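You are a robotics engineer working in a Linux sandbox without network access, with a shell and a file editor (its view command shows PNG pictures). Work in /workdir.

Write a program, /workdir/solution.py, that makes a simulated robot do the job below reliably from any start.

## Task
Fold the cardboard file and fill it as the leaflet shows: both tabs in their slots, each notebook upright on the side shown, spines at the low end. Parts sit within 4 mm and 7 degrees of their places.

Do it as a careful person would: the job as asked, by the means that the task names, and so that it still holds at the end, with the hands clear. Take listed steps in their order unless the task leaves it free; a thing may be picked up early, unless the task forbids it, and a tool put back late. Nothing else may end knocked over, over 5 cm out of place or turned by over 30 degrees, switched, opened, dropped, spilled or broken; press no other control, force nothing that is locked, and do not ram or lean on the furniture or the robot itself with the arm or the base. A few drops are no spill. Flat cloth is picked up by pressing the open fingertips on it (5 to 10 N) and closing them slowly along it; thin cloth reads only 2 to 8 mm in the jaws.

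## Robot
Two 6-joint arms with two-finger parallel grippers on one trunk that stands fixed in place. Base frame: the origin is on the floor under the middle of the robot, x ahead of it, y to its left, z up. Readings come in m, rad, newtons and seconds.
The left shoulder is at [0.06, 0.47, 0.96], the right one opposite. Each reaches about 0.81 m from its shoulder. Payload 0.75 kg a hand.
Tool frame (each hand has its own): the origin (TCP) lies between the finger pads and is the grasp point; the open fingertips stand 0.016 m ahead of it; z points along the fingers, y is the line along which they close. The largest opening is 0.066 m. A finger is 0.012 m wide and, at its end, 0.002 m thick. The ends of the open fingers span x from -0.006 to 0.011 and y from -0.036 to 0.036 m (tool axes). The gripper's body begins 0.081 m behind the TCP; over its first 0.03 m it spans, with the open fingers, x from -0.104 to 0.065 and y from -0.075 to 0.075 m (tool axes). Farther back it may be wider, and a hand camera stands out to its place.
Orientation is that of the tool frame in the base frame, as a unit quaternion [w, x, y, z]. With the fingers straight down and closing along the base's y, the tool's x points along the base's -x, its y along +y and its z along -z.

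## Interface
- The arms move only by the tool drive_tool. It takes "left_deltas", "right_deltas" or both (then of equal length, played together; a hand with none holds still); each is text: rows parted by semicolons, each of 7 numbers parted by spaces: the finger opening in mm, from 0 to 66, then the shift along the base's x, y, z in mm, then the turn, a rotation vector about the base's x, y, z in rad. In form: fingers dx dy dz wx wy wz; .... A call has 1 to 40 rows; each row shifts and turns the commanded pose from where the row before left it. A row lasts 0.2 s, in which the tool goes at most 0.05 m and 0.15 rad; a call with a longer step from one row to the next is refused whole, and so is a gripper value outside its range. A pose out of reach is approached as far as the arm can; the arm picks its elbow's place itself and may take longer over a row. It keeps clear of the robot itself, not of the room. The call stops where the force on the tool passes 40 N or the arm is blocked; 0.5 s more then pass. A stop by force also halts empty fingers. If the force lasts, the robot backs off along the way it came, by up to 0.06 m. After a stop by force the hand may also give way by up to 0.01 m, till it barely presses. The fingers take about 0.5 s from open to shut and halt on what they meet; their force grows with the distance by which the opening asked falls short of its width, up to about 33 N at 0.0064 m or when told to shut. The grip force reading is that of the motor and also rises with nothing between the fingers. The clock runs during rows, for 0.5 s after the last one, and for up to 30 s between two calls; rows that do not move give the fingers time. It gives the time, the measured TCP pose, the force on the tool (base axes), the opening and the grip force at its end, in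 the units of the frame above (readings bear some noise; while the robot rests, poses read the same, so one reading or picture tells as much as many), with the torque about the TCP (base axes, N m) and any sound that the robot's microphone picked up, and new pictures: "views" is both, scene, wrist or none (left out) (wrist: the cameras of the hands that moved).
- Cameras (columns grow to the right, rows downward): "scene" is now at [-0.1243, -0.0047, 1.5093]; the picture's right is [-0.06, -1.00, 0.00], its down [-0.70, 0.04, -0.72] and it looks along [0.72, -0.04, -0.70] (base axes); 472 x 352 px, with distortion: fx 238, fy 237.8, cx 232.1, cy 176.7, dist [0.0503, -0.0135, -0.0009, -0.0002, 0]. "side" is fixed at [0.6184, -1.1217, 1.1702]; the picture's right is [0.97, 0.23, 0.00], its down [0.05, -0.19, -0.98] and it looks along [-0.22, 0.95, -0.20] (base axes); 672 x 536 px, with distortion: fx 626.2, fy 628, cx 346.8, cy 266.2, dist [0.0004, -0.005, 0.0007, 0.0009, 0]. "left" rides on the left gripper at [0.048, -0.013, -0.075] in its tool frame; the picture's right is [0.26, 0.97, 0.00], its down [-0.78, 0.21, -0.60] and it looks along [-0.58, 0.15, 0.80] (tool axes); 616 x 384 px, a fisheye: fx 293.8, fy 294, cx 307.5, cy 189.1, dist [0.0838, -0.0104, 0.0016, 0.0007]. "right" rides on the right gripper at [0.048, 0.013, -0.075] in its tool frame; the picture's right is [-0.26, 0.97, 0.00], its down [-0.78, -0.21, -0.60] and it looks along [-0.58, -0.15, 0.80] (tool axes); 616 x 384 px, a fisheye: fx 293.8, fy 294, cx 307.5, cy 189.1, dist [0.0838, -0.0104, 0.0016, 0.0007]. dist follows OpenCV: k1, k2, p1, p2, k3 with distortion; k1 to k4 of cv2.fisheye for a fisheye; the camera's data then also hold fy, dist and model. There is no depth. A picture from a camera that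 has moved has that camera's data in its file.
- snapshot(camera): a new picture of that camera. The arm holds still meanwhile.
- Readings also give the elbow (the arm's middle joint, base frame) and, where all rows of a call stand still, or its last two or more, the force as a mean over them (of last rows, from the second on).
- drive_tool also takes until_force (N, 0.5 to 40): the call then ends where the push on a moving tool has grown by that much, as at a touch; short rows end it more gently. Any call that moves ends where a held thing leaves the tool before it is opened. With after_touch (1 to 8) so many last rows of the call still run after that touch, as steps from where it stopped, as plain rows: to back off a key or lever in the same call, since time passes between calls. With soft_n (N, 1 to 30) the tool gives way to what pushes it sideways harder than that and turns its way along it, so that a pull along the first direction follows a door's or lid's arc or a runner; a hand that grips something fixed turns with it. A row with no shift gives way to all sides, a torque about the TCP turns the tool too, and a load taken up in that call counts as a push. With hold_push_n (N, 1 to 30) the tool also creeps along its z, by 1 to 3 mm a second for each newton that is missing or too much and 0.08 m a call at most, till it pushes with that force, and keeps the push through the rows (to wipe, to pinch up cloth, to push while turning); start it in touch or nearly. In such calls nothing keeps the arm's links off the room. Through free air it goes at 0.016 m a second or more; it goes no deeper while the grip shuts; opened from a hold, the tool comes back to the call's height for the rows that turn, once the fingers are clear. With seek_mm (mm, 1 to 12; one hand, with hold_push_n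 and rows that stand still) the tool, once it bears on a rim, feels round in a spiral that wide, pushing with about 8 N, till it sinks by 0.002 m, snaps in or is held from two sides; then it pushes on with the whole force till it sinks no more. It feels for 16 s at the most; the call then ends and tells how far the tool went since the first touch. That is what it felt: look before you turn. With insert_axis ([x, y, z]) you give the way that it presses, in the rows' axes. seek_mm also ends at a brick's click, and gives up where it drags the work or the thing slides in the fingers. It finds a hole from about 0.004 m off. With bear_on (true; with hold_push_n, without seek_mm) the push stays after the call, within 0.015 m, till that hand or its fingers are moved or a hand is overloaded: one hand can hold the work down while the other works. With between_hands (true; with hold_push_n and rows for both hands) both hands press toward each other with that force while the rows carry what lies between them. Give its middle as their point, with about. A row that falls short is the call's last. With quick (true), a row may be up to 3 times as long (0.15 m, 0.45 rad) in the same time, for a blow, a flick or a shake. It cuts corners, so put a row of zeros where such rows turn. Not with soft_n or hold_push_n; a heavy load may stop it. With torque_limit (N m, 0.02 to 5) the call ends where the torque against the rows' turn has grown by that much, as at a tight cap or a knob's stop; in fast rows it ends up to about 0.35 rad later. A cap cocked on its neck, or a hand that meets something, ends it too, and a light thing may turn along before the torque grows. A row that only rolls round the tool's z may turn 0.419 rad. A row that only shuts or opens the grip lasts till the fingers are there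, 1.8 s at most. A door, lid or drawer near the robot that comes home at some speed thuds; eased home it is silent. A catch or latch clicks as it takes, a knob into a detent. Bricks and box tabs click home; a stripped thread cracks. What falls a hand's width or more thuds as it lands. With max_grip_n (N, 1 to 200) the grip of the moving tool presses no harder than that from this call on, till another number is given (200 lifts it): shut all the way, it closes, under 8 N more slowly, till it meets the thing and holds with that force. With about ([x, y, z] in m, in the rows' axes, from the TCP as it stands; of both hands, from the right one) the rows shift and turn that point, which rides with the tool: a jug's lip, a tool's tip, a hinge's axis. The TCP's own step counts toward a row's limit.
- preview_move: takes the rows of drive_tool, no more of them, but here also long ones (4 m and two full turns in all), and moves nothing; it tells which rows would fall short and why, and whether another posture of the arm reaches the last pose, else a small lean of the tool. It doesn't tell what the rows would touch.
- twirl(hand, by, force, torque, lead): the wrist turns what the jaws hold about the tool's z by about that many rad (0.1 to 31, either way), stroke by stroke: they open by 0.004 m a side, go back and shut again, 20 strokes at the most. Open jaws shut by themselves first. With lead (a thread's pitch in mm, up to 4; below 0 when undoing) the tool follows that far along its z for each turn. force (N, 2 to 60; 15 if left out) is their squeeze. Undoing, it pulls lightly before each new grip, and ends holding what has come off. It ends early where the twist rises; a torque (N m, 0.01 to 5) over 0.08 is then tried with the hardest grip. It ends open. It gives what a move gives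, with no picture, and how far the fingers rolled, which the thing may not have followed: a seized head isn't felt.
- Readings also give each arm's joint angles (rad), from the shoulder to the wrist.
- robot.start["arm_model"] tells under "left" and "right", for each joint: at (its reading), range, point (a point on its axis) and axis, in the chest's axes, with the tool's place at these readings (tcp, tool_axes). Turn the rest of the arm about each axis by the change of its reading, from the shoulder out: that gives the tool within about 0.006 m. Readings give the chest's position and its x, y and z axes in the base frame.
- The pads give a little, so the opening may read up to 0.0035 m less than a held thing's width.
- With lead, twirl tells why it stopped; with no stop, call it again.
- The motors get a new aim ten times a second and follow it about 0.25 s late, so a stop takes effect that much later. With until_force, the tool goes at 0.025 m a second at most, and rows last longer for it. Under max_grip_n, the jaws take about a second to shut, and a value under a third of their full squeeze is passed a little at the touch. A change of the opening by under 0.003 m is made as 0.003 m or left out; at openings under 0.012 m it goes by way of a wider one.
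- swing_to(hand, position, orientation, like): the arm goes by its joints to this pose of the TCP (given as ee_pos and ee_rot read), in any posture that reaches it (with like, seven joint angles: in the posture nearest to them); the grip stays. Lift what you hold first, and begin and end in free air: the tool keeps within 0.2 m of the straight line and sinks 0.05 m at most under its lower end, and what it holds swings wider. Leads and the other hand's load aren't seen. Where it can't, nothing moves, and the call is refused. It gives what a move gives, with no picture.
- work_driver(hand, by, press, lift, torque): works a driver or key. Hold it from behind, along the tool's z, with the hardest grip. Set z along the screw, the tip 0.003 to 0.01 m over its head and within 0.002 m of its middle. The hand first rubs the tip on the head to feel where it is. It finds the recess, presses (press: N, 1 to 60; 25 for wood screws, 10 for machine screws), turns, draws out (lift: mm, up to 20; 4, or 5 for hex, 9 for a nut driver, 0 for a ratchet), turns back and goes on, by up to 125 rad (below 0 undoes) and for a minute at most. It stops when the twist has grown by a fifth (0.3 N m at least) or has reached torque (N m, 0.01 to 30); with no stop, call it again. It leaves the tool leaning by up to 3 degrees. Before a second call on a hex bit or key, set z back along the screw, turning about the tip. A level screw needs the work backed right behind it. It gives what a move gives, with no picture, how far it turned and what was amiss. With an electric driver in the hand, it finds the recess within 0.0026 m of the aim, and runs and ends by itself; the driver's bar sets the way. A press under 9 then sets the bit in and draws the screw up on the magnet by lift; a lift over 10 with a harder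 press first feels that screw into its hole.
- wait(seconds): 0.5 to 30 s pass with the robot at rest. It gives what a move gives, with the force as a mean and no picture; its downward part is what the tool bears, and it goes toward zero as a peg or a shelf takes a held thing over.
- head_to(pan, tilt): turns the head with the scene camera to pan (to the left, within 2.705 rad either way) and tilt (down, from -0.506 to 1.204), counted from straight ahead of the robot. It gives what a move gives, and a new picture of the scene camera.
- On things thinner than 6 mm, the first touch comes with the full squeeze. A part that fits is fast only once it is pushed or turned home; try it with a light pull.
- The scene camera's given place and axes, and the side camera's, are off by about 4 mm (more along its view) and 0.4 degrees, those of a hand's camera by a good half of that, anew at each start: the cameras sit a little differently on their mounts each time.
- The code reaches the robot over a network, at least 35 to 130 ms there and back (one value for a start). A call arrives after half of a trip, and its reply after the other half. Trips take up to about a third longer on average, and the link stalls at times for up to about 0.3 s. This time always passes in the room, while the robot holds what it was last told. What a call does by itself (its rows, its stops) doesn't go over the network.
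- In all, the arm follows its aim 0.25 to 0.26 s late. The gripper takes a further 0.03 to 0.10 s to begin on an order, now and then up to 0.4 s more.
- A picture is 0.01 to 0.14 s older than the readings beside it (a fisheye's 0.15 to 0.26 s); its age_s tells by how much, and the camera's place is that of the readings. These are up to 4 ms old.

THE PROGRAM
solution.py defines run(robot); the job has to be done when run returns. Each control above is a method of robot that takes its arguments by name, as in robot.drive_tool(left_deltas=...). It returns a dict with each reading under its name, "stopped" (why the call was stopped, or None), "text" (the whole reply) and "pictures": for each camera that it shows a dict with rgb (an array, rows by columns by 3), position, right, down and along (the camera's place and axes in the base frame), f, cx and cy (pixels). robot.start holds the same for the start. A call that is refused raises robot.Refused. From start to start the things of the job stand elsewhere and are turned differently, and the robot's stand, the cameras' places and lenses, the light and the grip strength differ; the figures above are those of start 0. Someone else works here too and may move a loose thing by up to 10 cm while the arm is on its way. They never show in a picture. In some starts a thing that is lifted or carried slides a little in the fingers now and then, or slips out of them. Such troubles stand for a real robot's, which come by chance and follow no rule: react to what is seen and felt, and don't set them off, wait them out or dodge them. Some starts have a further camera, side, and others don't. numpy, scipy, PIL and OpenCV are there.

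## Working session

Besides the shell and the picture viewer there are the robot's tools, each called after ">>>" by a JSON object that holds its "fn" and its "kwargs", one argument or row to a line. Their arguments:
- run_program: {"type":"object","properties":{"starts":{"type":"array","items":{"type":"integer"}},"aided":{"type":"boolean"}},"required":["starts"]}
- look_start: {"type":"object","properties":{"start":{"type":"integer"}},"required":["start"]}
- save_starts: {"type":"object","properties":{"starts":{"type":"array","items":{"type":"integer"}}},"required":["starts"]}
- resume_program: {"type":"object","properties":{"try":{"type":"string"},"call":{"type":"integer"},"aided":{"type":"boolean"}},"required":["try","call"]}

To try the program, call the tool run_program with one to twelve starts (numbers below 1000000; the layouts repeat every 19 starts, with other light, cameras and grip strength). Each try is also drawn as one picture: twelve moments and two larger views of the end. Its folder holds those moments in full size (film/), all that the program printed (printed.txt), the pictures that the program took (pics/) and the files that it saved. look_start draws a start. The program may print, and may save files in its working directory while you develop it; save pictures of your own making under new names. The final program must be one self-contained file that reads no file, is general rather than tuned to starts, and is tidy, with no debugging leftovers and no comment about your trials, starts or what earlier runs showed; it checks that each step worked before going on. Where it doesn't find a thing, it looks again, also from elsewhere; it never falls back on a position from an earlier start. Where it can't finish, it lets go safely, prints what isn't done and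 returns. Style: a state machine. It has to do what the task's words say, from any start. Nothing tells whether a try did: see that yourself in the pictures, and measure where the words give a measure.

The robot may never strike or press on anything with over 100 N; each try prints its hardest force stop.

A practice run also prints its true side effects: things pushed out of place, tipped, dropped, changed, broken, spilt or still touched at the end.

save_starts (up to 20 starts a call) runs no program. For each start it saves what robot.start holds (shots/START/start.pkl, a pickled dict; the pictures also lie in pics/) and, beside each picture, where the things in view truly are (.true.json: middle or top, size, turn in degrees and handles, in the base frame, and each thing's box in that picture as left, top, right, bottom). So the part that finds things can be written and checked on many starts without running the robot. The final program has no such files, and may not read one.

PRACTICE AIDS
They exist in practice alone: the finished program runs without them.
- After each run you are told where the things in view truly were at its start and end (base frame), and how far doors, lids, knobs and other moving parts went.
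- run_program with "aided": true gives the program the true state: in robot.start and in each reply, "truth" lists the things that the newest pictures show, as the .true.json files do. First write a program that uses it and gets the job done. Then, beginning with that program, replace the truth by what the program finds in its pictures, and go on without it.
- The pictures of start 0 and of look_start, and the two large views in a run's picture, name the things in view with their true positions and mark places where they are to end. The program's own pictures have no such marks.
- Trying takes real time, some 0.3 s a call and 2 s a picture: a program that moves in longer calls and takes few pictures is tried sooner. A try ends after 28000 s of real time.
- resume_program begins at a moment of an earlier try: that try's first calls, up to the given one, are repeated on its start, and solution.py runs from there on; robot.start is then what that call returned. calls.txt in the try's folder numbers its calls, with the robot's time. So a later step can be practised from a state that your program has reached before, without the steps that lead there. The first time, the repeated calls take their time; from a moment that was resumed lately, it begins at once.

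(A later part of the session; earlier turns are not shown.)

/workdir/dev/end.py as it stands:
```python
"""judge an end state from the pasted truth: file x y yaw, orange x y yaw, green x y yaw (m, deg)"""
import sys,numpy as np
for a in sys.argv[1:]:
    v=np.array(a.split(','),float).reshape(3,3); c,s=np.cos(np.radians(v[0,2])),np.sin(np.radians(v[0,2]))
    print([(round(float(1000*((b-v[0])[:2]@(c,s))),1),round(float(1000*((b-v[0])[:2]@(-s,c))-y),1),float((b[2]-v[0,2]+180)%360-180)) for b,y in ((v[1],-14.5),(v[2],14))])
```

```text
truly, at the start (base frame, m): cardboard file middle [0.359, 0.267, 0.741], turned -39.0 degrees; orange notebook middle [0.581, -0.05, 0.842], turned 62.0 degrees; green notebook middle [0.645, -0.084, 0.855], turned 62.0 degrees; file leaflet middle [0.601, 0.394, 0.873], turned -40.0 degrees; cardboard file second side middle [0.419, 0.323, 0.741], turned to -0.0 degrees (shut 90.0, open 0.0); cardboard file first side tall ear middle [0.386, 0.129, 0.741], turned to 0.0 degrees (shut 90.0, open 0.0); cardboard file second side low ear middle [0.312, 0.38, 0.741], turned to 0.0 degrees (shut 90.0, open 0.0); cardboard file second side tall ear middle [0.499, 0.269, 0.741], turned to 0.0 degrees (shut 90.0, open 0.0); notebook rack middle [0.613, -0.067, 0.775], turned -28.0 degrees; cardboard file low outer wall middle [0.26, 0.346, 0.741], turned to 0.0 degrees (shut 90.0, open 0.0); cardboard file low wall top middle [0.235, 0.366, 0.741], turned to -0.0 degrees (shut 90.0, open 0.0); cardboard file first side middle [0.317, 0.196, 0.741], turned to -0.0 degrees (shut 90.0, open 0.0); cardboard file first side low ear middle [0.239, 0.288, 0.741], turned to 0.0 degrees (shut 90.0, open 0.0); cardboard file tall outer wall middle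 [0.482, 0.168, 0.741], turned to 0.0 degrees (shut 90.0, open 0.0); cardboard file tall wall top middle [0.532, 0.128, 0.741], turned to -0.0 degrees (shut 90.0, open 0.0); cardboard file low inner wall middle [0.21, 0.386, 0.741], turned to -0.0 degrees (shut 90.0, open 0.0)
truly, at the end (base frame, m): cardboard file middle [0.381, 0.008, 0.741], turned 8.0 degrees; orange notebook middle [0.381, -0.006, 0.835], turned 8.0 degrees; green notebook middle [0.378, 0.024, 0.848], turned 10.0 degrees; file leaflet middle [0.601, 0.394, 0.873], turned -40.0 degrees; blue cloth middle [0.389, 0.743, 0.761], its own corners [[0.342, 0.836, 0.741], [0.367, 0.726, 0.741], [0.441, 0.614, 0.741], [0.426, 0.844, 0.744]], 24% lying open
truly, parts that move: cardboard file second side turns from 90 (shut) to 0 (open) degrees: -0 at the start, -0 to 124.2 on the way, 89.9 at the end; cardboard file first side tall ear turns from 90 (shut) to 0 (open) degrees: 0 at the start, -2.5 to 118.1 on the way, 89 at the end; cardboard file second side low ear turns from 90 (shut) to 0 (open) degrees: 0 at the start, 0 to 116.3 on the way, 89 at the end; cardboard file second side tall ear turns from 90 (shut) to 0 (open) degrees: 0 at the start, 0 to 117 on the way, 89 at the end; cardboard file low outer wall turns from 90 (shut) to 0 (open) degrees: 0 at the start, -1.1 to 94.4 on the way, 89.5 at the end; cardboard file low wall top turns from 90 (shut) to 0 (open) degrees: -0 at the start, -0.2 to 138 on the way, 83.5 at the end; cardboard file first side turns from 90 (shut) to 0 (open) degrees: -0 at the start, -0 to 123.6 on the way, 90.6 at the end; cardboard file first side low ear turns from 90 (shut) to 0 (open) degrees: 0 at the start, 0 to 113.4 on the way, 89 at the end
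The file is folded and filled.

start 416: the program ran to its end; ended at 1608 s after 860 calls; force stops 0; side effects: none; picture: runs/106_start416/film.png
truly, at the start (base frame, m): cardboard file middle [0.476, 0.315, 0.741], turned -85.0 degrees; orange notebook middle [0.462, -0.075, 0.842], turned -27.0 degrees; green notebook middle [0.429, -0.139, 0.855], turned -27.0 degrees; blue plug middle [0.532, -0.529, 0.746], turned 0.0 degrees; cardboard file first side tall ear middle [0.395, 0.2, 0.741], turned to 0.0 degrees (shut 90.0, open 0.0); cardboard file first side middle [0.395, 0.297, 0.741], turned to -0.0 degrees (shut 90.0, open 0.0); cardboard file tall outer wall middle [0.489, 0.158, 0.741], turned to 0.0 degrees (shut 90.0, open 0.0); green plug middle [0.63, -0.527, 0.746], turned 0.0 degrees; cardboard file tall wall top middle [0.495, 0.094, 0.741], turned to -0.0 degrees (shut 90.0, open 0.0); cardboard file first side low ear middle [0.408, 0.417, 0.741], turned to 0.0 degrees (shut 90.0, open 0.0); cardboard file second side tall ear middle [0.575, 0.216, 0.741], turned to 0.0 degrees (shut 90.0, open 0.0); cardboard file second side middle [0.558, 0.311, 0.741], turned to -0.0 degrees (shut 90.0, open 0.0); cardboard file tall inner wall middle [0.5, 0.032, 0.741], turned to -0.0 degrees (shut 90.0, open 0.0); green plug middle [0.682, -0.535, 0.746], turned 0.0 degrees; cardboard file low outer wall middle [0.465, 0.441, 0.741], turned to 0.0 degrees (shut 90.0, open 0.0); cardboard file second side low ear middle [0.525, 0.427, 0.741], turned to 0.0 degrees (shut 90.0, open 0.0)
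truly, at the end (base frame, m): cardboard file middle [0.336, 0.088, 0.741], turned 50.0 degrees; orange notebook middle [0.348, 0.078, 0.835], turned 51.0 degrees; green notebook middle [0.326, 0.098, 0.848], turned 50.0 degrees; blue plug middle [0.532, -0.529, 0.746], turned 0.0 degrees; cardboard file tall wall top middle [0.397, 0.16, 0.862], turned to 92.6 degrees (shut 90.0, open 0.0); green plug middle [0.63, -0.527, 0.746], turned 0.0 degrees; cardboard file second side tall ear middle [0.384, 0.171, 0.8], turned to 89.0 degrees (shut 90.0, open 0.0); cardboard file tall outer wall middle [0.399, 0.162, 0.802], turned to 89.8 degrees (shut 90.0, open 0.0); cardboard file tall inner wall middle [0.395, 0.157, 0.803], turned to 87.1 degrees (shut 90.0, open 0.0)
truly, parts that move: cardboard file first side tall ear turns from 90 (shut) to 0 (open) degrees: 0 at the start, -1.8 to 118.1 on the way, 89 at the end; cardboard file first side turns from 90 (shut) to 0 (open) degrees: -0 at the start, -0 to 121.4 on the way, 90.6 at the end; cardboard file tall outer wall turns from 90 (shut) to 0 (open) degrees: 0 at the start, -1.1 to 90.1 on the way, 89.8 at the end; cardboard file tall wall top turns from 90 (shut) to 0 (open) degrees: -0 at the start, -0.1 to 156.8 on the way, 92.6 at the end; cardboard file first side low ear turns from 90 (shut) to 0 (open) degrees: 0 at the start, 0 to 120.5 on the way, 89 at the end; cardboard file second side tall ear turns from 90 (shut) to 0 (open) degrees: 0 at the start, 0 to 111.7 on the way, 89 at the end; cardboard file second side turns from 90 (shut) to 0 (open) degrees: -0 at the start, -0 to 124.5 on the way, 90.6 at the end; cardboard file tall inner wall turns from 90 (shut) to 0 (open) degrees: -0 at the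 start, -0.1 to 101.8 on the way, 87.1 at the end
The file is folded and filled.
```

```bash
cd /workdir; md5sum solution.py dev/final_106.py; python3 dev/end.py 0.347,0.092,50,0.359,0.084,51,0.335,0.101,51 0.264,0.025,80,0.279,0.023,80,0.25,0.028,80 0.341,-0.005,-1,0.34,-0.017,0,0.34,0.01,0 0.379,-0.002,0,0.38,-0.015,1,0.378,0.013,1 0.419,0.065,70,0.435,0.059,70,0.408,0.07,70 0.29,0.037,41,0.3,0.025,41,0.281,0.046,41 0.269,0.018,100,0.283,0.022,100,0.254,0.016,100 0.391,-0.015,-1,0.391,-0.029,1,0.391,-0.001,0 0.365,0.017,120,0.381,0.027,120,0.356,0.01,120 0.296,0.025,60,0.308,0.018,60,0.284,0.031,60 0.381,0.008,8,0.381,-0.006,8,0.378,0.024,10 0.336,0.088,50,0.348,0.078,51,0.326,0.098,50 | nl -v405; ls runs/106_start413; for s in 406 408 409 412 413; do echo == $s; cat runs/106_start$s/printed.txt; done
```

```text
e096a60a4eef3daa4577108dff45168e  solution.py
e096a60a4eef3daa4577108dff45168e  dev/final_106.py
   405	[(1.6, 0.2, 1.0), (-0.8, 1.0, 1.0)]
   406	[(0.6, -0.6, 0.0), (0.5, 0.3, 0.0)]
   407	[(-0.8, 2.5, 1.0), (-1.3, 1.0, 1.0)]
   408	[(1.0, 1.5, 1.0), (-1.0, 1.0, 1.0)]
   409	[(-0.2, -2.6, 0.0), (0.9, -2.0, 0.0)]
   410	[(-0.3, -1.1, 0.0), (-0.9, -1.3, 0.0)]
   411	[(1.5, 0.0, 0.0), (0.6, 1.1, 0.0)]
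   412	[(0.2, 0.5, 2.0), (-0.2, -0.0, 1.0)]
   413	[(0.7, -4.4, 0.0), (-1.6, -2.7, 0.0)]
   414	[(-0.1, 0.6, 0.0), (-0.8, -0.6, 0.0)]
   415	[(-1.9, 0.6, 0.0), (-0.7, 2.3, 2.0)]
   416	[(0.1, -1.1, 1.0), (1.2, 0.1, 0.0)]
calls.txt
film
film.png
pics
printed.txt
solution.py
== 406
Trouble: what the hand came for does not look as it did
The file is folded and filled.
== 408
Trouble: what the hand came for does not look as it did
The file is folded and filled.
== 409
Trouble: the file is not where it should be
Trouble: the file is not where it should be
Trouble: the file is not where it should be
The file is folded and filled.
== 412
The file is folded and filled.
== 413
The file is folded and filled.
```

View /workdir/runs/106_start413/film.png

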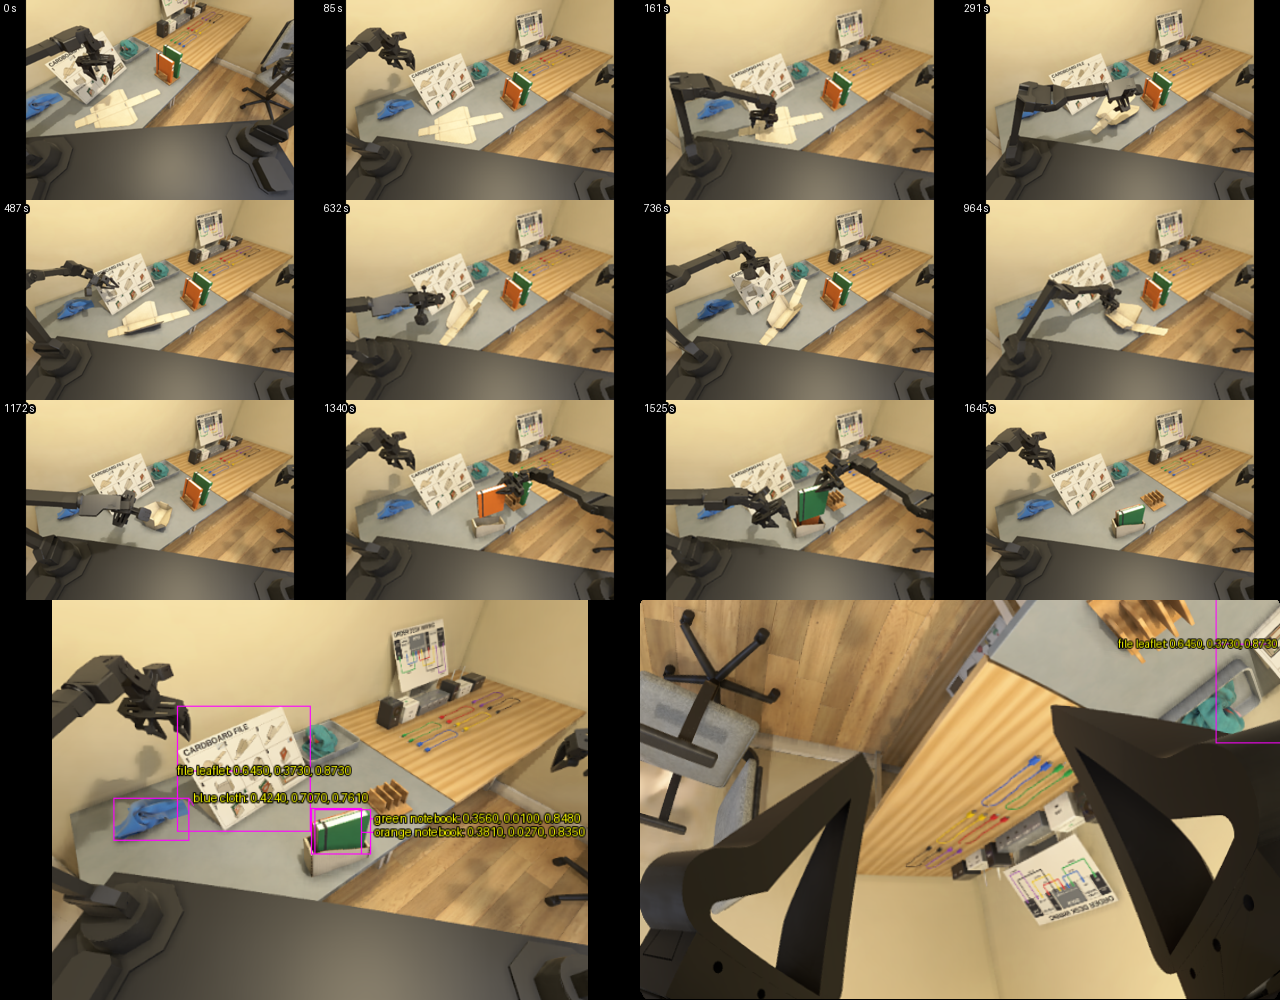

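```bash
cd /workdir && md5sum solution.py dev/final_106.py dev/sol.py && wc -l src/*.py && cat runs/106_start413/printed.txt | tail -40 && ls runs/106_start413 runs/106_start413/pics | head -30
```

```text
e096a60a4eef3daa4577108dff45168e  solution.py
e096a60a4eef3daa4577108dff45168e  dev/final_106.py
e096a60a4eef3daa4577108dff45168e  dev/sol.py
   132 src/10_base.py
    63 src/20_kin.py
   187 src/30_card.py
   202 src/40_view.py
   117 src/45_fit.py
   161 src/50_room.py
   218 src/55_arm.py
   110 src/57_cal.py
   417 src/60_moves.py
   181 src/65_books.py
   156 src/68_survey.py
   140 src/70_plan.py
   129 src/75_eyes.py
   342 src/80_job.py
  2555 total
The file is folded and filled.
runs/106_start413:
calls.txt
film
film.png
pics
printed.txt
solution.py

runs/106_start413/pics:
000_left.json
000_left.png
000_right.json
000_right.png
000_scene.json
000_scene.png
000_side.json
000_side.png
006_scene.json
006_scene.png
007_scene.json
007_scene.png
008_scene.json
008_scene.png
011_left.json
011_left.png
013_left.json
013_left.png
016_left.json
016_left.png
018_left.json
```

```bash
cd /workdir && cat src/80_job.py
```

```text
# ------------------------------------------------------------------ the job

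def errand(step):
    return step.name if isinstance(step, Fold) else f'put the {step.name} notebook in its place'


class Job:
    """A state machine: each state is a method that does its part and gives the next state."""

    MOST_TRIES, MOST_TROUBLES = 9, 20

    def __init__(self, robot):
        self.robot, self.room = robot, Room()
        self.left, self.right = Arm(robot, 'left', self.room), Arm(robot, 'right', self.room)
        self.left.partner, self.right.partner = self.right, self.left
        self.eyes, self.planner = Eyes(robot, self.room), Planner(self.room, self.left, self.right)
        self.working = self.holder = self.watcher = self.load = self.doubted = None
        self.calibrated = self.lost = False
        self.state = self.expected = None
        self.clicked, self.filed, self.brought, self.folded_at = set(), {}, {}, []
        self.tries, self.slides, self.troubles = Counter(), 0, 0

    def run(self, state):
        while state and self.troubles < self.MOST_TROUBLES + 4:
            try:
                state = state()
            except (Trouble, self.robot.Refused, ValueError) as trouble:
                print('Trouble:', trouble)
                self.troubles += 1
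                state = partial(self.recover, trouble) if self.troubles <= self.MOST_TROUBLES else self.finish

    # ------------------------------------------------------------- states

    def survey(self):
        for arm in (self.left, self.right):
            arm.park()
        self.believe(self.eyes.survey(elsewhere=self.troubles > 0))
        return self.calibrate

    def calibrate(self):
        for arm, count, distances in ((self.left, 9, (280, 380)), (self.right, 6, (300, 500))):
            calibrate(self.use(arm), self.room, self.state, self.eyes.chance, count, distances)
            self.use(None)
            if spot_distance(self.state[:3], self.eyes.sight_file(self.state, 112, 48)) > 12:
                raise Trouble('the blank was moved while it was measured')
        self.calibrated = True
        return self.inspect

    def search(self):
        self.use(None)
        sighted = np.r_[self.eyes.sight_file(self.expected, 320, 180), self.expected[3:]]
        self.room.file_states = [self.state, self.expected, sighted]
        return partial(self.inspect, sighted)

    def inspect(self, sighted=None):
        expected = self.expected if sighted is None else sighted
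        guesses = [expected, np.r_[expected[:3], self.state[3:]], self.state]
        guesses += [altered(expected, fold.result) for e in (LOW, TALL) if latched(expected, e) and e not in self.clicked
                    for fold in FOLDS if fold.name == f'curl the {END_WORD[e]} wall']
        guesses = [guess for i, guess in enumerate(guesses) if all(abs(guess - other).max() > 3 for other in guesses[:i])]
        coming = [fold for fold in FOLDS if not fold.done(expected)][:1]
        creases = {name for name, slot in SLOT.items() if abs(expected - self.state)[slot] > 8}
        creases |= {name for fold in coming for name in list(fold.result)[:1]}
        self.believe(self.eyes.find_file(self.use(self.left), guesses, creases))
        for book in self.filed.values():
            self.room.put(book, self.eyes.find_book(self.left, book, self.place(book))[0])
        self.eyes.look_round()
        return self.decide

    def decide(self):
        if len(self.filed) == 2 and not self.in_place(BOOKS[0], 3.5) and self.tries['unload'] < 2:
            return partial(self.unload, BOOKS[1])
        steps = [fold for fold in FOLDS if not fold.done(self.state) and not self.filed]
        steps += [book for book in list(self.filed.values())[-1:] if not self.in_place(book, 3.2) and self.tries[book.name] < 3]
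        steps += [book for book in BOOKS if book.name not in self.filed]
        if not steps or self.tries[steps[0].name] >= self.MOST_TRIES:
            return self.finish
        step = steps[0]
        failures = [spot for name, spot in self.folded_at if name == step.name]
        stuck = sum(spot_distance(self.state[:3], spot) < 40 for spot in failures) > 1
        movable = self.slides < 4 and not self.filed
        if movable and (stuck or self.planner.best_ease(step, self.state, self.state[None, :3])[0] < EASY - 0.03):
            coming = [later for later in steps[:4] if later is not BOOKS[1]]
            found = self.planner.relocation(coming, self.state, failures if stuck else [])
            if found:
                return partial(self.slide, *found)
        self.slides = 0
        self.tries[step.name] += 1
        return partial(self.fold if isinstance(step, Fold) else self.adjust if step.name in self.filed else self.fetch, step)

    def slide(self, arm, script):
        self.slides += 1
        self.expected = np.r_[spot_of(on_table(self.state[:3]) @ script.carried[-1]), self.state[3:]]
        self.perform(arm, script)
        return self.inspect

    def fold(self, fold):
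        self.folded_at.append((fold.name, self.state[:3]))
        way = self.choose_way(fold)
        self.expected = altered(self.state, fold.result)
        clicks = self.left.clicks + self.right.clicks
        self.perform(*self.planner.ways(fold, self.state)[way])
        if self.left.clicks + self.right.clicks > clicks:
            self.clicked |= {e for e in (LOW, TALL) if ('inner', e) in fold.result and latched(self.expected, e)}
        return self.inspect

    def fetch(self, book):
        """Take a notebook from where it stands and carry it to a gate near the file."""
        if self.tries[book.name] > 1:
            self.use(self.right)
            self.eyes.sight_book(book)
        frame = self.look_at(book)
        grip, gate, out = way = self.planner.ways_to_load(book)[self.choose_way(book)]
        self.take(book, grip, self.planner.book_margins(book, way, self.state[None, :3]))
        route = book_route(book, frame, self.place(book)[None], gate, out)[0]
        self.load.bring(*route[1:5], step=6)
        self.load.bring(*route[5:12])
        self.brought[book.name] = grip, self.load.trail
        return partial(self.insert, book, way_in(book, gate))

    def insert(self, book, stops):
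        """Lower the notebook into the file, while the other hand's camera watches."""
        load = self.load
        self.reserve(self.place(book) @ stops)
        self.watch(load.frame, fit_held_book)
        if not load.can_follow(self.place(book) @ stops, Room()):
            raise Trouble(f'the {book.name} notebook has turned too far in the fingers')
        load.bring(*self.place(book) @ stops[:3], step=8)
        self.room.put(book, self.place(book))
        for aside in (0, -2, 2, -4):
            self.watch(load.frame, fit_held_book)
            if load.lower(*self.place(book) @ shift(y=aside) @ stops[2:], up(self.place(book), 4)):
                return partial(self.seat, book)
            load.reach(up(load.frame, stops[2][2, 3] + TABLE - load.frame[2, 3]), 6)
        raise Trouble(f'the {book.name} notebook does not go into the file')

    def adjust(self, book):
        """Take hold of a notebook that stands in the file but not in its place, and shift it there."""
        frame, place = self.look_at(book), self.place(book)
        route = np.array([frame, up(frame, 14), up(place, 14), place])
        margins = [self.planner.carry_margins(book, grip, route[None]) for grip in book.grips]
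        best = int(np.argmax([min(each_one.max(), 0.3) for each_one in margins]))
        if margins[best].max() < BARELY:
            raise Trouble(f'no room to {errand(book)}')
        self.take(book, book.grips[best], margins[best])
        self.reserve(route)
        self.load.shift_to(place)
        return partial(self.seat, book)

    def unload(self, book):
        """Take a notebook out again by the way it came, to make room for the fingers at the one beside it."""
        self.tries['unload'] += 1
        self.tries[BOOKS[0].name] = 0
        frame, (grip, trail) = self.look_at(book), self.brought[book.name]
        self.take(book, grip, self.planner.carry_margins(book, grip, np.array([[frame, *trail[:-5:-1]]])))
        self.load.trail = trail
        self.load.reach(up(self.load.frame, 14), 3)
        self.let_go()
        return self.inspect

    def seat(self, book):
        """Stand the notebook on the file's floor, and shift it until it is seen to be in its place."""
        load = self.load
        for corrections in range(5):
            if not load.set_down(self.place(book)):
                break
            self.watch(self.place(book), fit_book)
            if corrections == 4 or misplaced(book, load.frame, self.state) < 1.8 + 0.2 * corrections:
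                break
            load.take()
            load.shift_to(self.place(book))
        self.let_go()
        return self.inspect

    def recover(self, trouble):
        self.expected = self.state if self.load else self.expected
        self.let_go()
        if not self.calibrated:
            return self.survey
        self.lost = isinstance(trouble, Lost) and not self.lost
        return self.search if self.lost else self.inspect

    def finish(self):
        self.let_go()
        self.use(None)
        if self.state is None:
            print('Not done: nothing was folded or filled.')
            return
        undone = [fold for fold in FOLDS if not fold.done(self.state)] + [book for book in BOOKS if not self.in_place(book, 4)]
        print('Not done: ' + '; '.join(map(errand, undone)) + '.' if undone else 'The file is folded and filled.')

    # ------------------------------------------------------------ helpers

    def believe(self, state):
        for name, book in self.filed.items():
            self.room.put(book, on_table(state[:3]) @ inverse(on_table(self.state[:3])) @ self.room.books[name])
        self.state = self.expected = state
        self.room.file_states = [state]

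    def place(self, book):
        return on_table(self.state[:3]) @ book.place

    def in_place(self, book, within):
        return book.name in self.filed and misplaced(book, self.room.books[book.name], self.state) < within

    def confirm(self, view, outline, frame):
        """Make sure from the hand's camera that a thing has not been moved, unless it was just found there again."""
        doubted, self.doubted = self.doubted, None
        if (doubted is None or spot_distance(doubted, spot_of(frame)) > 5) and not self.eyes.still_there(view, outline, frame):
            self.expected, self.doubted = self.state, spot_of(frame)
            raise Trouble('what the hand came for does not look as it did')

    def look_at(self, book):
        """Measure a standing notebook with the camera of the hand that is to take it."""
        self.room.put(book, self.eyes.find_book(self.use(self.right), book, self.room.books[book.name])[0])
        return self.room.books[book.name]

    def take(self, book, grip, margins):
        """Grip a standing notebook, with the hand turned and the wrist bent in the way that has the widest margin."""
        arm, frame = self.right, self.room.books[book.name]
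        flip, posture, _ = np.unravel_index(margins.argmax(), margins.shape)
        tip = frame @ book_hold(book, *grip) @ (FLIP if flip else HERE)
        arm.travel(arm.reach.joints(hover(tip))[posture])
        self.confirm(book_view(arm.look(), book, self.room.hiding(book)), partial(book_outline, book, frame), frame)
        arm.grip(44, FULL)
        if not arm.move(tip, step=8):
            raise Trouble(f'the hand met something over the {book.name} notebook')
        self.load = Load(arm, book, frame)
        self.load.take()

    def reserve(self, frames):
        """Keep the watching arm out of the way that the notebook in the hand is to go."""
        load = self.load
        self.room.reserved = [box for frame in frames for box in (standing(frame, load.book.size), *load.arm.boxes(frame @ load.hold))]

    def watch(self, frame, fit):
        """Measure the notebook at the hand, and the file, with the other hand's camera."""
        load, self.watcher = self.load, self.load.arm.partner
        frame, views = self.eyes.find_book(self.watcher, load.book, frame, fit)
        load.seen_at(frame)
        self.believe(self.eyes.find_file(self.watcher, [self.state], (), [standing(frame, load.book.size)], views[-2:]))

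    def let_go(self):
        """Take the hands off whatever they are at. A notebook in the air is first stood somewhere."""
        arm, watcher, load = self.working, self.watcher, self.load
        self.watcher = None
        if watcher:
            watcher.travel(PARKED)
        self.room.reserved = []
        if load:
            load.leave(self.room, partial(self.planner.can_fetch, load.book, self.state))
            self.load = None
            self.filed.pop(load.book.name, None)
            if misplaced(load.book, self.room.books[load.book.name], self.state) < 25:
                self.filed[load.book.name] = load.book
        elif arm:
            arm.push = np.zeros(3)
            arm.grip(WIDE)
            if self.room.distance(arm.tip[:3, 3]) < 50:
                arm.move(back(arm.tip, 40), up(back(arm.tip, 40), 40), step=10)
        self.release_hold()

    def use(self, arm):
        """Only one arm is over the table at a time."""
        if self.working not in (None, arm):
            self.working.park()
        self.working = arm
        return arm

    def choose_way(self, step):
        ease = self.planner.ease(step, self.state, self.state[None, :3])[:, 0]
        if ease.max() < BARELY:
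            raise Trouble(f'no room to {errand(step)}')
        worth = [min(e, 0.3) - 0.005 * way - 0.06 * self.tries[step.name, way] - 0.2 * (e < FAIR) - (e < BARELY) for way, e in enumerate(ease)]
        way = int(np.argmax(worth))
        self.tries[step.name, way] += 1
        return way

    def perform(self, arm, script):
        """Play a script on the file, while the other hand holds it if need be."""
        turned = self.approach(self.use(arm), script)
        view = arm.look().balance(self.state[:2]).but(boxes=self.eyes.in_the_way(arm))
        self.confirm(view, partial(contour, self.state), on_table(self.state[:3]))
        self.room.file_states = [self.state, self.expected]
        if script.holds and not self.hold(arm, script):
            raise Trouble('the other hand missed the side')
        self.play(arm, script, turned)
        self.release_hold()
        arm.grip(WIDE)

    def approach(self, arm, script):
        """Go to where a script begins, in the posture that suits it best; gives the way round of the hand."""
        margins = script.margins(arm, self.state[None, :3])[..., 0]
        flip, posture = np.unravel_index(margins.argmax(), margins.shape)
        turned = FLIP if flip else HERE
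        arm.travel(arm.reach.joints(on_table(self.state[:3]) @ script.path()[0] @ turned)[posture])
        return turned

    def play(self, arm, script, turned):
        arm.grip(script[0][2]['opening'], FULL)
        halted, needless, clicks = False, False, arm.clicks
        for i, (action, args, options) in enumerate(script):
            if action in ('if_propped_open', 'in_any_case'):
                needless = action == 'if_propped_open' and arm.width < 15
            elif needless:
                continue
            elif action == 'go_on_alone':
                self.release_hold()
            elif action == 'hold_unless_clicked':
                if arm.clicks == clicks:
                    self.hold(arm, script)
            elif action == 'move':
                tips = on_table(self.state[:3]) @ np.array(args) @ turned
                first = np.linalg.norm((tips - arm.tip)[:, :3, 3], axis=1).argmin() if halted else 0
                opening = np.broadcast_to(arm.opening if options['opening'] is None else options['opening'], len(tips))[first:]
                halted = not arm.move(*tips[first:], **{**options, 'opening': opening})
                if halted and i < script.approach:
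                    raise Trouble('the hand met something on its way to the card')
            else:
                getattr(arm, action)(*args)

    def hold(self, arm, script):
        """Grip the file with the other hand; false if its fingers miss the card."""
        hold = script.holds[script.hold_margins(arm, self.state[None, :3]).argmax()]
        self.holder = arm.partner
        self.play(self.holder, hold, self.approach(self.holder, hold))
        return CARD - 3.5 < self.holder.width < 4 * CARD

    def release_hold(self):
        arm, self.holder = self.holder, None
        if arm:
            arm.press(0)
            arm.grip(26)
            arm.move(back(arm.tip, 85))
            arm.grip(WIDE)
            arm.park()


def run(robot):
    job = Job(robot)
    job.run(job.survey)
```

```bash
cd /workdir && cat src/75_eyes.py src/65_books.py
```

```text
# ----------------------------------------------------------------- looking

class Eyes:
    """Chooses where to look from, and tells what is there."""

    def __init__(self, robot, room):
        self.robot, self.room = robot, room
        self.chance = np.random.default_rng(0)

    def scene(self, *head):
        reply = self.robot.head_to(pan=head[0], tilt=head[1]) if head else self.robot.snapshot(camera='scene')
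        picture = reply['pictures']['scene']
        return View(picture, camera_place(picture)).balance(np.array([450, 150]))

    def survey(self, elsewhere):
        """Find everything on the table with the head's camera; gives the state of the blank."""
        aside = elsewhere * self.chance.uniform(-1, 1, 2) * (0.3, 0.12)
        views = [self.scene(*np.array([pan, 0.8]) + aside) for pan in (0.6, -0.35, 0.15)][::-1]
        state = find_blank(views)
        rack, merit, _ = sight_rack(BOOKS, views[0], np.array([550, 0, 0]), 416, 180)
        leaflet, share = sight_leaflet(views, np.array([650, 200, -90]), 352, 78)
        if merit < 1 or share < 0.5:
            raise Trouble(f'the {"rack" if merit < 1 else "leaflet"} is not in sight')
        self.room.put_rack(rack, BOOKS)
        self.room.put_leaflet(leaflet)
        map_table(self.room, views, state)
        return state

    def look_round(self):
        """Notice if the rack, with the notebooks that wait in it, or the leaflet has been moved."""
        view, waiting = self.scene(), [book for book in BOOKS if self.room.in_rack(book)]
        if waiting:
            rack, merit, before = sight_rack(waiting, view, self.room.rack, 112, 48)
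            if merit > max(1, 1.5 * before):
                self.room.put_rack(rack, waiting)
        leaflet, share = sight_leaflet([view], self.room.leaflet, 112, 42)
        if share > 0.8:
            self.room.put_leaflet(leaflet)

    def sight_book(self, book):
        """Notice if a notebook stands elsewhere than it is thought to, in the rack or on the table."""
        spot, merit, before = sight_rack([book], self.scene(), spot_of(self.room.books[book.name] @ inverse(book.slot)), 416, 78)
        if merit > max(0.5, 1.5 * before):
            self.room.stand(book, spot_of(on_table(spot) @ book.slot))

    def sight_file(self, state, reach, turn):
        """Where the head's camera sees the file in some shape, the rack aside."""
        view = self.scene()
        rack = view.project(carry(on_table(self.room.rack), outline_of(RACK)))
        cv2.fillConvexPoly(view.usable, cv2.convexHull(np.int32(rack)), 0)
        return match_outline([view], partial(contour, state), state[:3], reach, turn)[0]

    def in_the_way(self, arm, boxes=()):
        return [*boxes, *self.room.things.values(), *arm.partner.boxes(arm.partner.target)]

    def places(self, arm, things, slopes, count, had, steep):
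        """Joint angles for looking at some points; slopes tells what a view measures."""
        candidates = viewpoints(arm, self.room, things, (275, 400), self.chance, 60, steep)
        if len(candidates) < 12:
            candidates = np.vstack([candidates, viewpoints(arm, self.room, things, (400, 560), self.chance, 60, steep)])
        return most_telling(candidates, lambda joints: slopes(arm.lens.but(place=arm.camera(joints))), count, arm.goal, had)

    @staticmethod
    def look_from(arm, places):
        views = []
        for joints in places:
            arm.travel(joints)
            views.append(arm.look())
        return views

    def file_places(self, arm, state, focus, count, had, boxes):
        """Where to look at the file from, above all at some of its panels."""
        def slopes(view):
            edge = view.but(boxes=boxes).trace(contour, state)
            shown = view.shows(view.project(edge.points))
            in_focus = (shown * focus[edge.panel]).sum() / focus[EDGE_PANEL].sum()
            return (state_slopes(state, edge) / view.pixel_size(edge.points)[:, None])[shown] * (shown.sum() / (len(shown) + 1)) ** 2 * (0.1 + in_focus)

        points = each(panel_frames(state)[EDGE_PANEL], EDGE_POINTS)
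        stressed = np.resize(points[focus[EDGE_PANEL]][::7], (len(points) // 10, 3))
        return self.places(arm, np.vstack([points[::7], stressed]), slopes, count, had, 0.55 if self.room.reserved else 0.72)

    def find_file(self, arm, guesses, creases, boxes=(), earlier=()):
        """The file's state. Looks again while it is unclear, above all at some creases, or not as first guessed."""
        focus = np.array([name in creases or not creases for name in PANELS])
        watched = [0, 1, *[SLOT[name] for name in creases if name[0] not in ('top', 'inner')]]
        expected, aim, places, boxes = guesses[0], guesses[0], [], self.in_the_way(arm, boxes)
        views = [view.balance(aim[:2]).but(boxes=boxes) for view in earlier]
        for count in (2, 1, 1):
            more = self.file_places(arm, aim, focus, count, places, boxes)
            places += more
            views += [view.balance(aim[:2]).but(boxes=boxes) for view in self.look_from(arm, more)]
            state, doubt, share = fit_file(views, guesses, 24, 9)
            if share < 0.8:
                state, doubt, share = max((state, doubt, share), fit_file(views, guesses, 160, 60), key=lambda fit: fit[2])
            surprising = any(fold.done(state) != fold.done(expected) for fold in FOLDS)
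            if share > 0.87 and doubt[watched].max() < 3.5 and (len(places) > 2 or not surprising):
                break
            if share > 0.65:
                aim, guesses = state, [np.r_[state[:3], guess[3:]] for guess in guesses]
        if share < (0.68 if spot_distance(state[:3], expected[:3]) < 8 else 0.75):
            raise Lost('the file is not where it should be')
        return state

    @staticmethod
    def still_there(view, outline, frame):
        """Whether a view shows the outline of a thing about where it was."""
        fitting = snap([view], outline, frame, freedom((4, 4, 1), (0.1, 0.1, 1.5)), (9, 6, 4, 3))[1]
        return len(fitting) >= 0.4 * view.shows(view.project(view.trace(outline).points)).sum()

    def find_book(self, arm, book, frame, fit=fit_book):
        """The frame of a notebook that is about where it is thought to be, and the views that show it."""
        def slopes(view):
            edge = view.but(boxes=boxes).trace(book_outline, book, frame)
            shown = view.shows(view.project(edge.points))
            return view.slopes(edge, frame)[shown] * freedom(1, 0.3) * shown.sum() / (len(shown) + 10)

        boxes, places, views = self.room.hiding(book) + arm.partner.boxes(arm.partner.target), [], []
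        for count in (2, 1, 1):
            more = self.places(arm, carry(frame, outline_of(book.size)), slopes, count, places, 0.45)
            places += more
            views += self.look_from(arm, more)
            in_colour = [book_view(view, book, boxes) for view in views]
            found = fit(in_colour, book, frame)
            share, weight = book_shown(in_colour, book, found)
            if (share > 0.65 and weight > 15) or (len(views) == 4 and share > 0.5 and weight > 5):
                return found, views
        raise Trouble(f'the {book.name} notebook is not where it should be')

# ---------------------------------------------------------- the notebooks
# A notebook's frame: the origin under its middle, x from the spine to the fore-edge.

# Its weight in N; its redness and yellowness; the mix of red, green and blue in which it stands out; where it stands in
# the rack and where it ends in the file; how deep it is gripped; the grips, by the fingers' lean and their place along
# its top; how far to the second side of its place it comes over the file and goes down; and the gates it may come
# through: so far behind its place and so high.
Book = namedtuple('Book', 'name size weight tint mix slot place depth grips aside gates')
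BOOKS = (Book('orange', np.array([150, 22, 185]), 4.8, (0.4, 0.4), (0.85, 0, -1.1), shift(0, 36, 10), shift(0, -14.5, CARD),
              30, ((0, 0), (15, 3), (30, 2), (75, -16), (88, -14), (60, -22)), (7, 7), ((0, 160),)),
         Book('green', np.array([155, 24, 210]), 6.1, (-0.2, 0.2), (-2.3, 2.3, -0.45), shift(0, -36, 10), shift(0, 14, CARD),
              21, ((0, 0), (15, 3), (30, 5), (45, 5), (60, 3), (72, 0), (82, -5)), (12, -3), ((0, 212), (185, 156))))


def filed_before(book):
    return BOOKS[:[other.name for other in BOOKS].index(book.name)]


def standing(frame, size):
    return frame @ shift(z=size[2] / 2), size / 2


def outline_of(size):
    return grid(np.linspace(-0.5, 0.5, 7), (-0.5, 0.5), (0, 1)) * size


FILE_BOXES = [standing(shift(x), np.array([length, 68, height])) for x, length, height in ((0, 198, 72), (25, 148, 97), (55, 88, 126))]


def book_hold(book, lean, x):
    depth = book.depth if lean < 70 else book.depth - 4
    return hand((x, 0, book.size[2] - depth), (cs(lean)[1], 0, -cs(lean)[0]), Y)


def hover(tip):
    return up(back(tip, 75), 45)


def way_in(book, gate):
    """From the gate to the mouth of the file, and down to its floor; as frames from the notebook's place."""
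    over, down = book.aside
    return pose(origin=[(-gate[0], over, gate[1]), (0, over, 154), (0, down, 152), (0, down, 108), (0, down, 66), (0, 0, 44)])


def ways_out(book, frame):
    """The ways up from where a notebook stands, each as 6 frames.

    Far out the shoulder cannot raise it: so it may first be drawn back along the rack, and swung in about the wrist.
    """
    level = up(on_table(spot_of(frame)), carry(frame, outline_of(book.size)[::2])[:, 2].max() - TABLE)
    ways = []
    for draw, turn in ((0, 0), (60, 0), (110, 0), (160, 0), (170, 35)):
        swung = level @ shift(-draw) @ hinge((-210, 0, 0), Z, turn)
        ways.append([frame, up(level, 8), level @ shift(-draw, 0, 8), *[up(swung, height) for height in (8, 76, 140)]])
    return np.array(ways)


def book_route(book, frame, places, gate, way):
    """A notebook's frames on the way to each place: 6 to lift it; 6 across to the gate; then in."""
    out = ways_out(book, frame)[way]
    start, height = spot_of(out[-1]), out[-1, 2, 3] - TABLE
    down = places[:, None] @ way_in(book, gate)
    t = np.linspace(1 / 6, 5 / 6, 5)[:, None]
    across = on_table(start + spot_way(start, spot_of(down[:, 0]))[:, None] * t)
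    across = across @ pose(origin=Z * (height + np.minimum(2 * t, 1) * (gate[1] - height)))
    return np.concatenate([np.broadcast_to(out, (len(places), 6, 4, 4)), across, down, places[:, None]], 1)


def misplaced(book, frame, state):
    """How far a notebook is from its place; a degree counts as half a millimetre."""
    middle = shift(z=book.size[2] / 2)
    off = untwist(inverse(on_table(state[:3]) @ book.place @ middle) @ frame @ middle)
    return max(np.hypot(*off[:2]), abs(off[2]) - 3, np.degrees(np.linalg.norm(off[3:])) / 2)


class Load:
    """A notebook in a hand, and the way by which it came."""

    def __init__(self, arm, book, frame):
        self.arm, self.book, self.trail, self.thickness = arm, book, [frame], 0
        self.seen_at(frame)

    def seen_at(self, frame):
        self.hold = inverse(frame) @ self.arm.tip

    @property
    def frame(self):
        return self.arm.tip @ inverse(self.hold)

    @property
    def held(self):
        return -7 < self.arm.width - self.book.size[1] < 2.5

    @property
    def lag(self):
        """How far the hand has stayed above where it was sent."""
        return (self.arm.tip - self.arm.target)[2, 3]

    def can_follow(self, frames, room):
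        path = np.array(fill_in(self.frame, frames, 40, 0.2)) @ self.hold
        return self.arm.reach.margins(path[None], room, 0.05)[0].max() > 0.04

    def take(self):
        self.arm.grip(0, FULL)
        if not self.held:
            raise Trouble(f'the fingers missed the {self.book.name} notebook')
        self.arm.load, self.thickness = self.book.weight, self.arm.width

    def check_grip(self):
        """Fingers that have closed further are left with only the notebook's edge."""
        if self.arm.width < self.thickness - 1.2:
            self.hold, self.thickness = shift(z=self.book.depth - 4) @ self.hold, 0
            raise Trouble(f'the {self.book.name} notebook has slid to the fingertips')

    def reach(self, frame, step):
        """Take the notebook to a frame; false if it meets something or comes to rest on it."""
        arrived = self.arm.move(frame @ self.hold, step=step, angle=0.07)
        if not self.held:
            raise Trouble(f'the {self.book.name} notebook slipped from the fingers')
        return arrived and self.lag < 7

    def lower(self, *frames):
        """The same in short steps, each corrected by what the one before fell short."""
        for frame in fill_in(self.frame, frames, 14, 1):
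            start = self.arm.goal
            if not self.reach(frame, 5):
                return False
            self.arm.trim(start)
        return True

    def bring(self, *frames, step=16):
        for frame in frames:
            arrived = self.reach(frame, step)
            self.check_grip()
            if not arrived:
                raise Trouble(f'the {self.book.name} notebook met something')
            self.trail.append(frame)

    def shift_to(self, frame):
        """Lift the notebook a little, and bring it down to just over a frame nearby."""
        self.reach(up(self.frame, 14), 3)
        self.lower(*[up(frame, height) for height in (14, 9, 4)])

    def set_down(self, frame):
        """Go down until the notebook stands, hand its weight over and open the fingers a little; false if it stood early."""
        for depth in (0, 3, 6, 9):
            if not self.reach(up(frame, -depth), 3) or self.lag > 3:
                break
        early = self.lag - depth > 9
        self.arm.relax()
        self.arm.grip(self.book.size[1] + 10)
        return not early

    def retreat(self, room, suits):
        """Go back with the notebook to a free spot that suits it, or else to where it came from."""
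        outline, others = outline_of(self.book.size), room.without(self.book.name)
        while len(self.trail) > 2:
            here = self.trail.pop()
            self.reach(here, 8)
            spots = spot_of(here) + grid((0, -50, 50, -100, 100), (0, -50, 50, -100, 100), [0])
            for low in on_table(spots[others.holds(outline, spots, 30) & (here[2, 3] > TABLE + 130)]):
                path = np.array(fill_in(here, [here, up(low, here[2, 3] - TABLE), up(low, 4)], 40, 1))
                clear = others.distance(carry(path, outline) + 25 * Z).min() > 15
                if clear and self.can_follow(path, others) and suits(low) and all(self.reach(frame, 8) for frame in path[:-1]):
                    return low
        return self.trail[0]

    def leave(self, room, suits):
        """Take the hand away, having put down what it still holds."""
        if self.held:
            frame = self.retreat(room, suits)
            room.put(self.book, frame)
            self.set_down(frame)
        elif self.arm.load:
            room.stand(self.book, spot_of(self.frame))
        self.arm.load = 0
        self.arm.grip(self.book.size[1] + 12)
        self.arm.move(up(self.arm.target, self.book.depth + 30), step=6)
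        self.arm.grip(WIDE)
```

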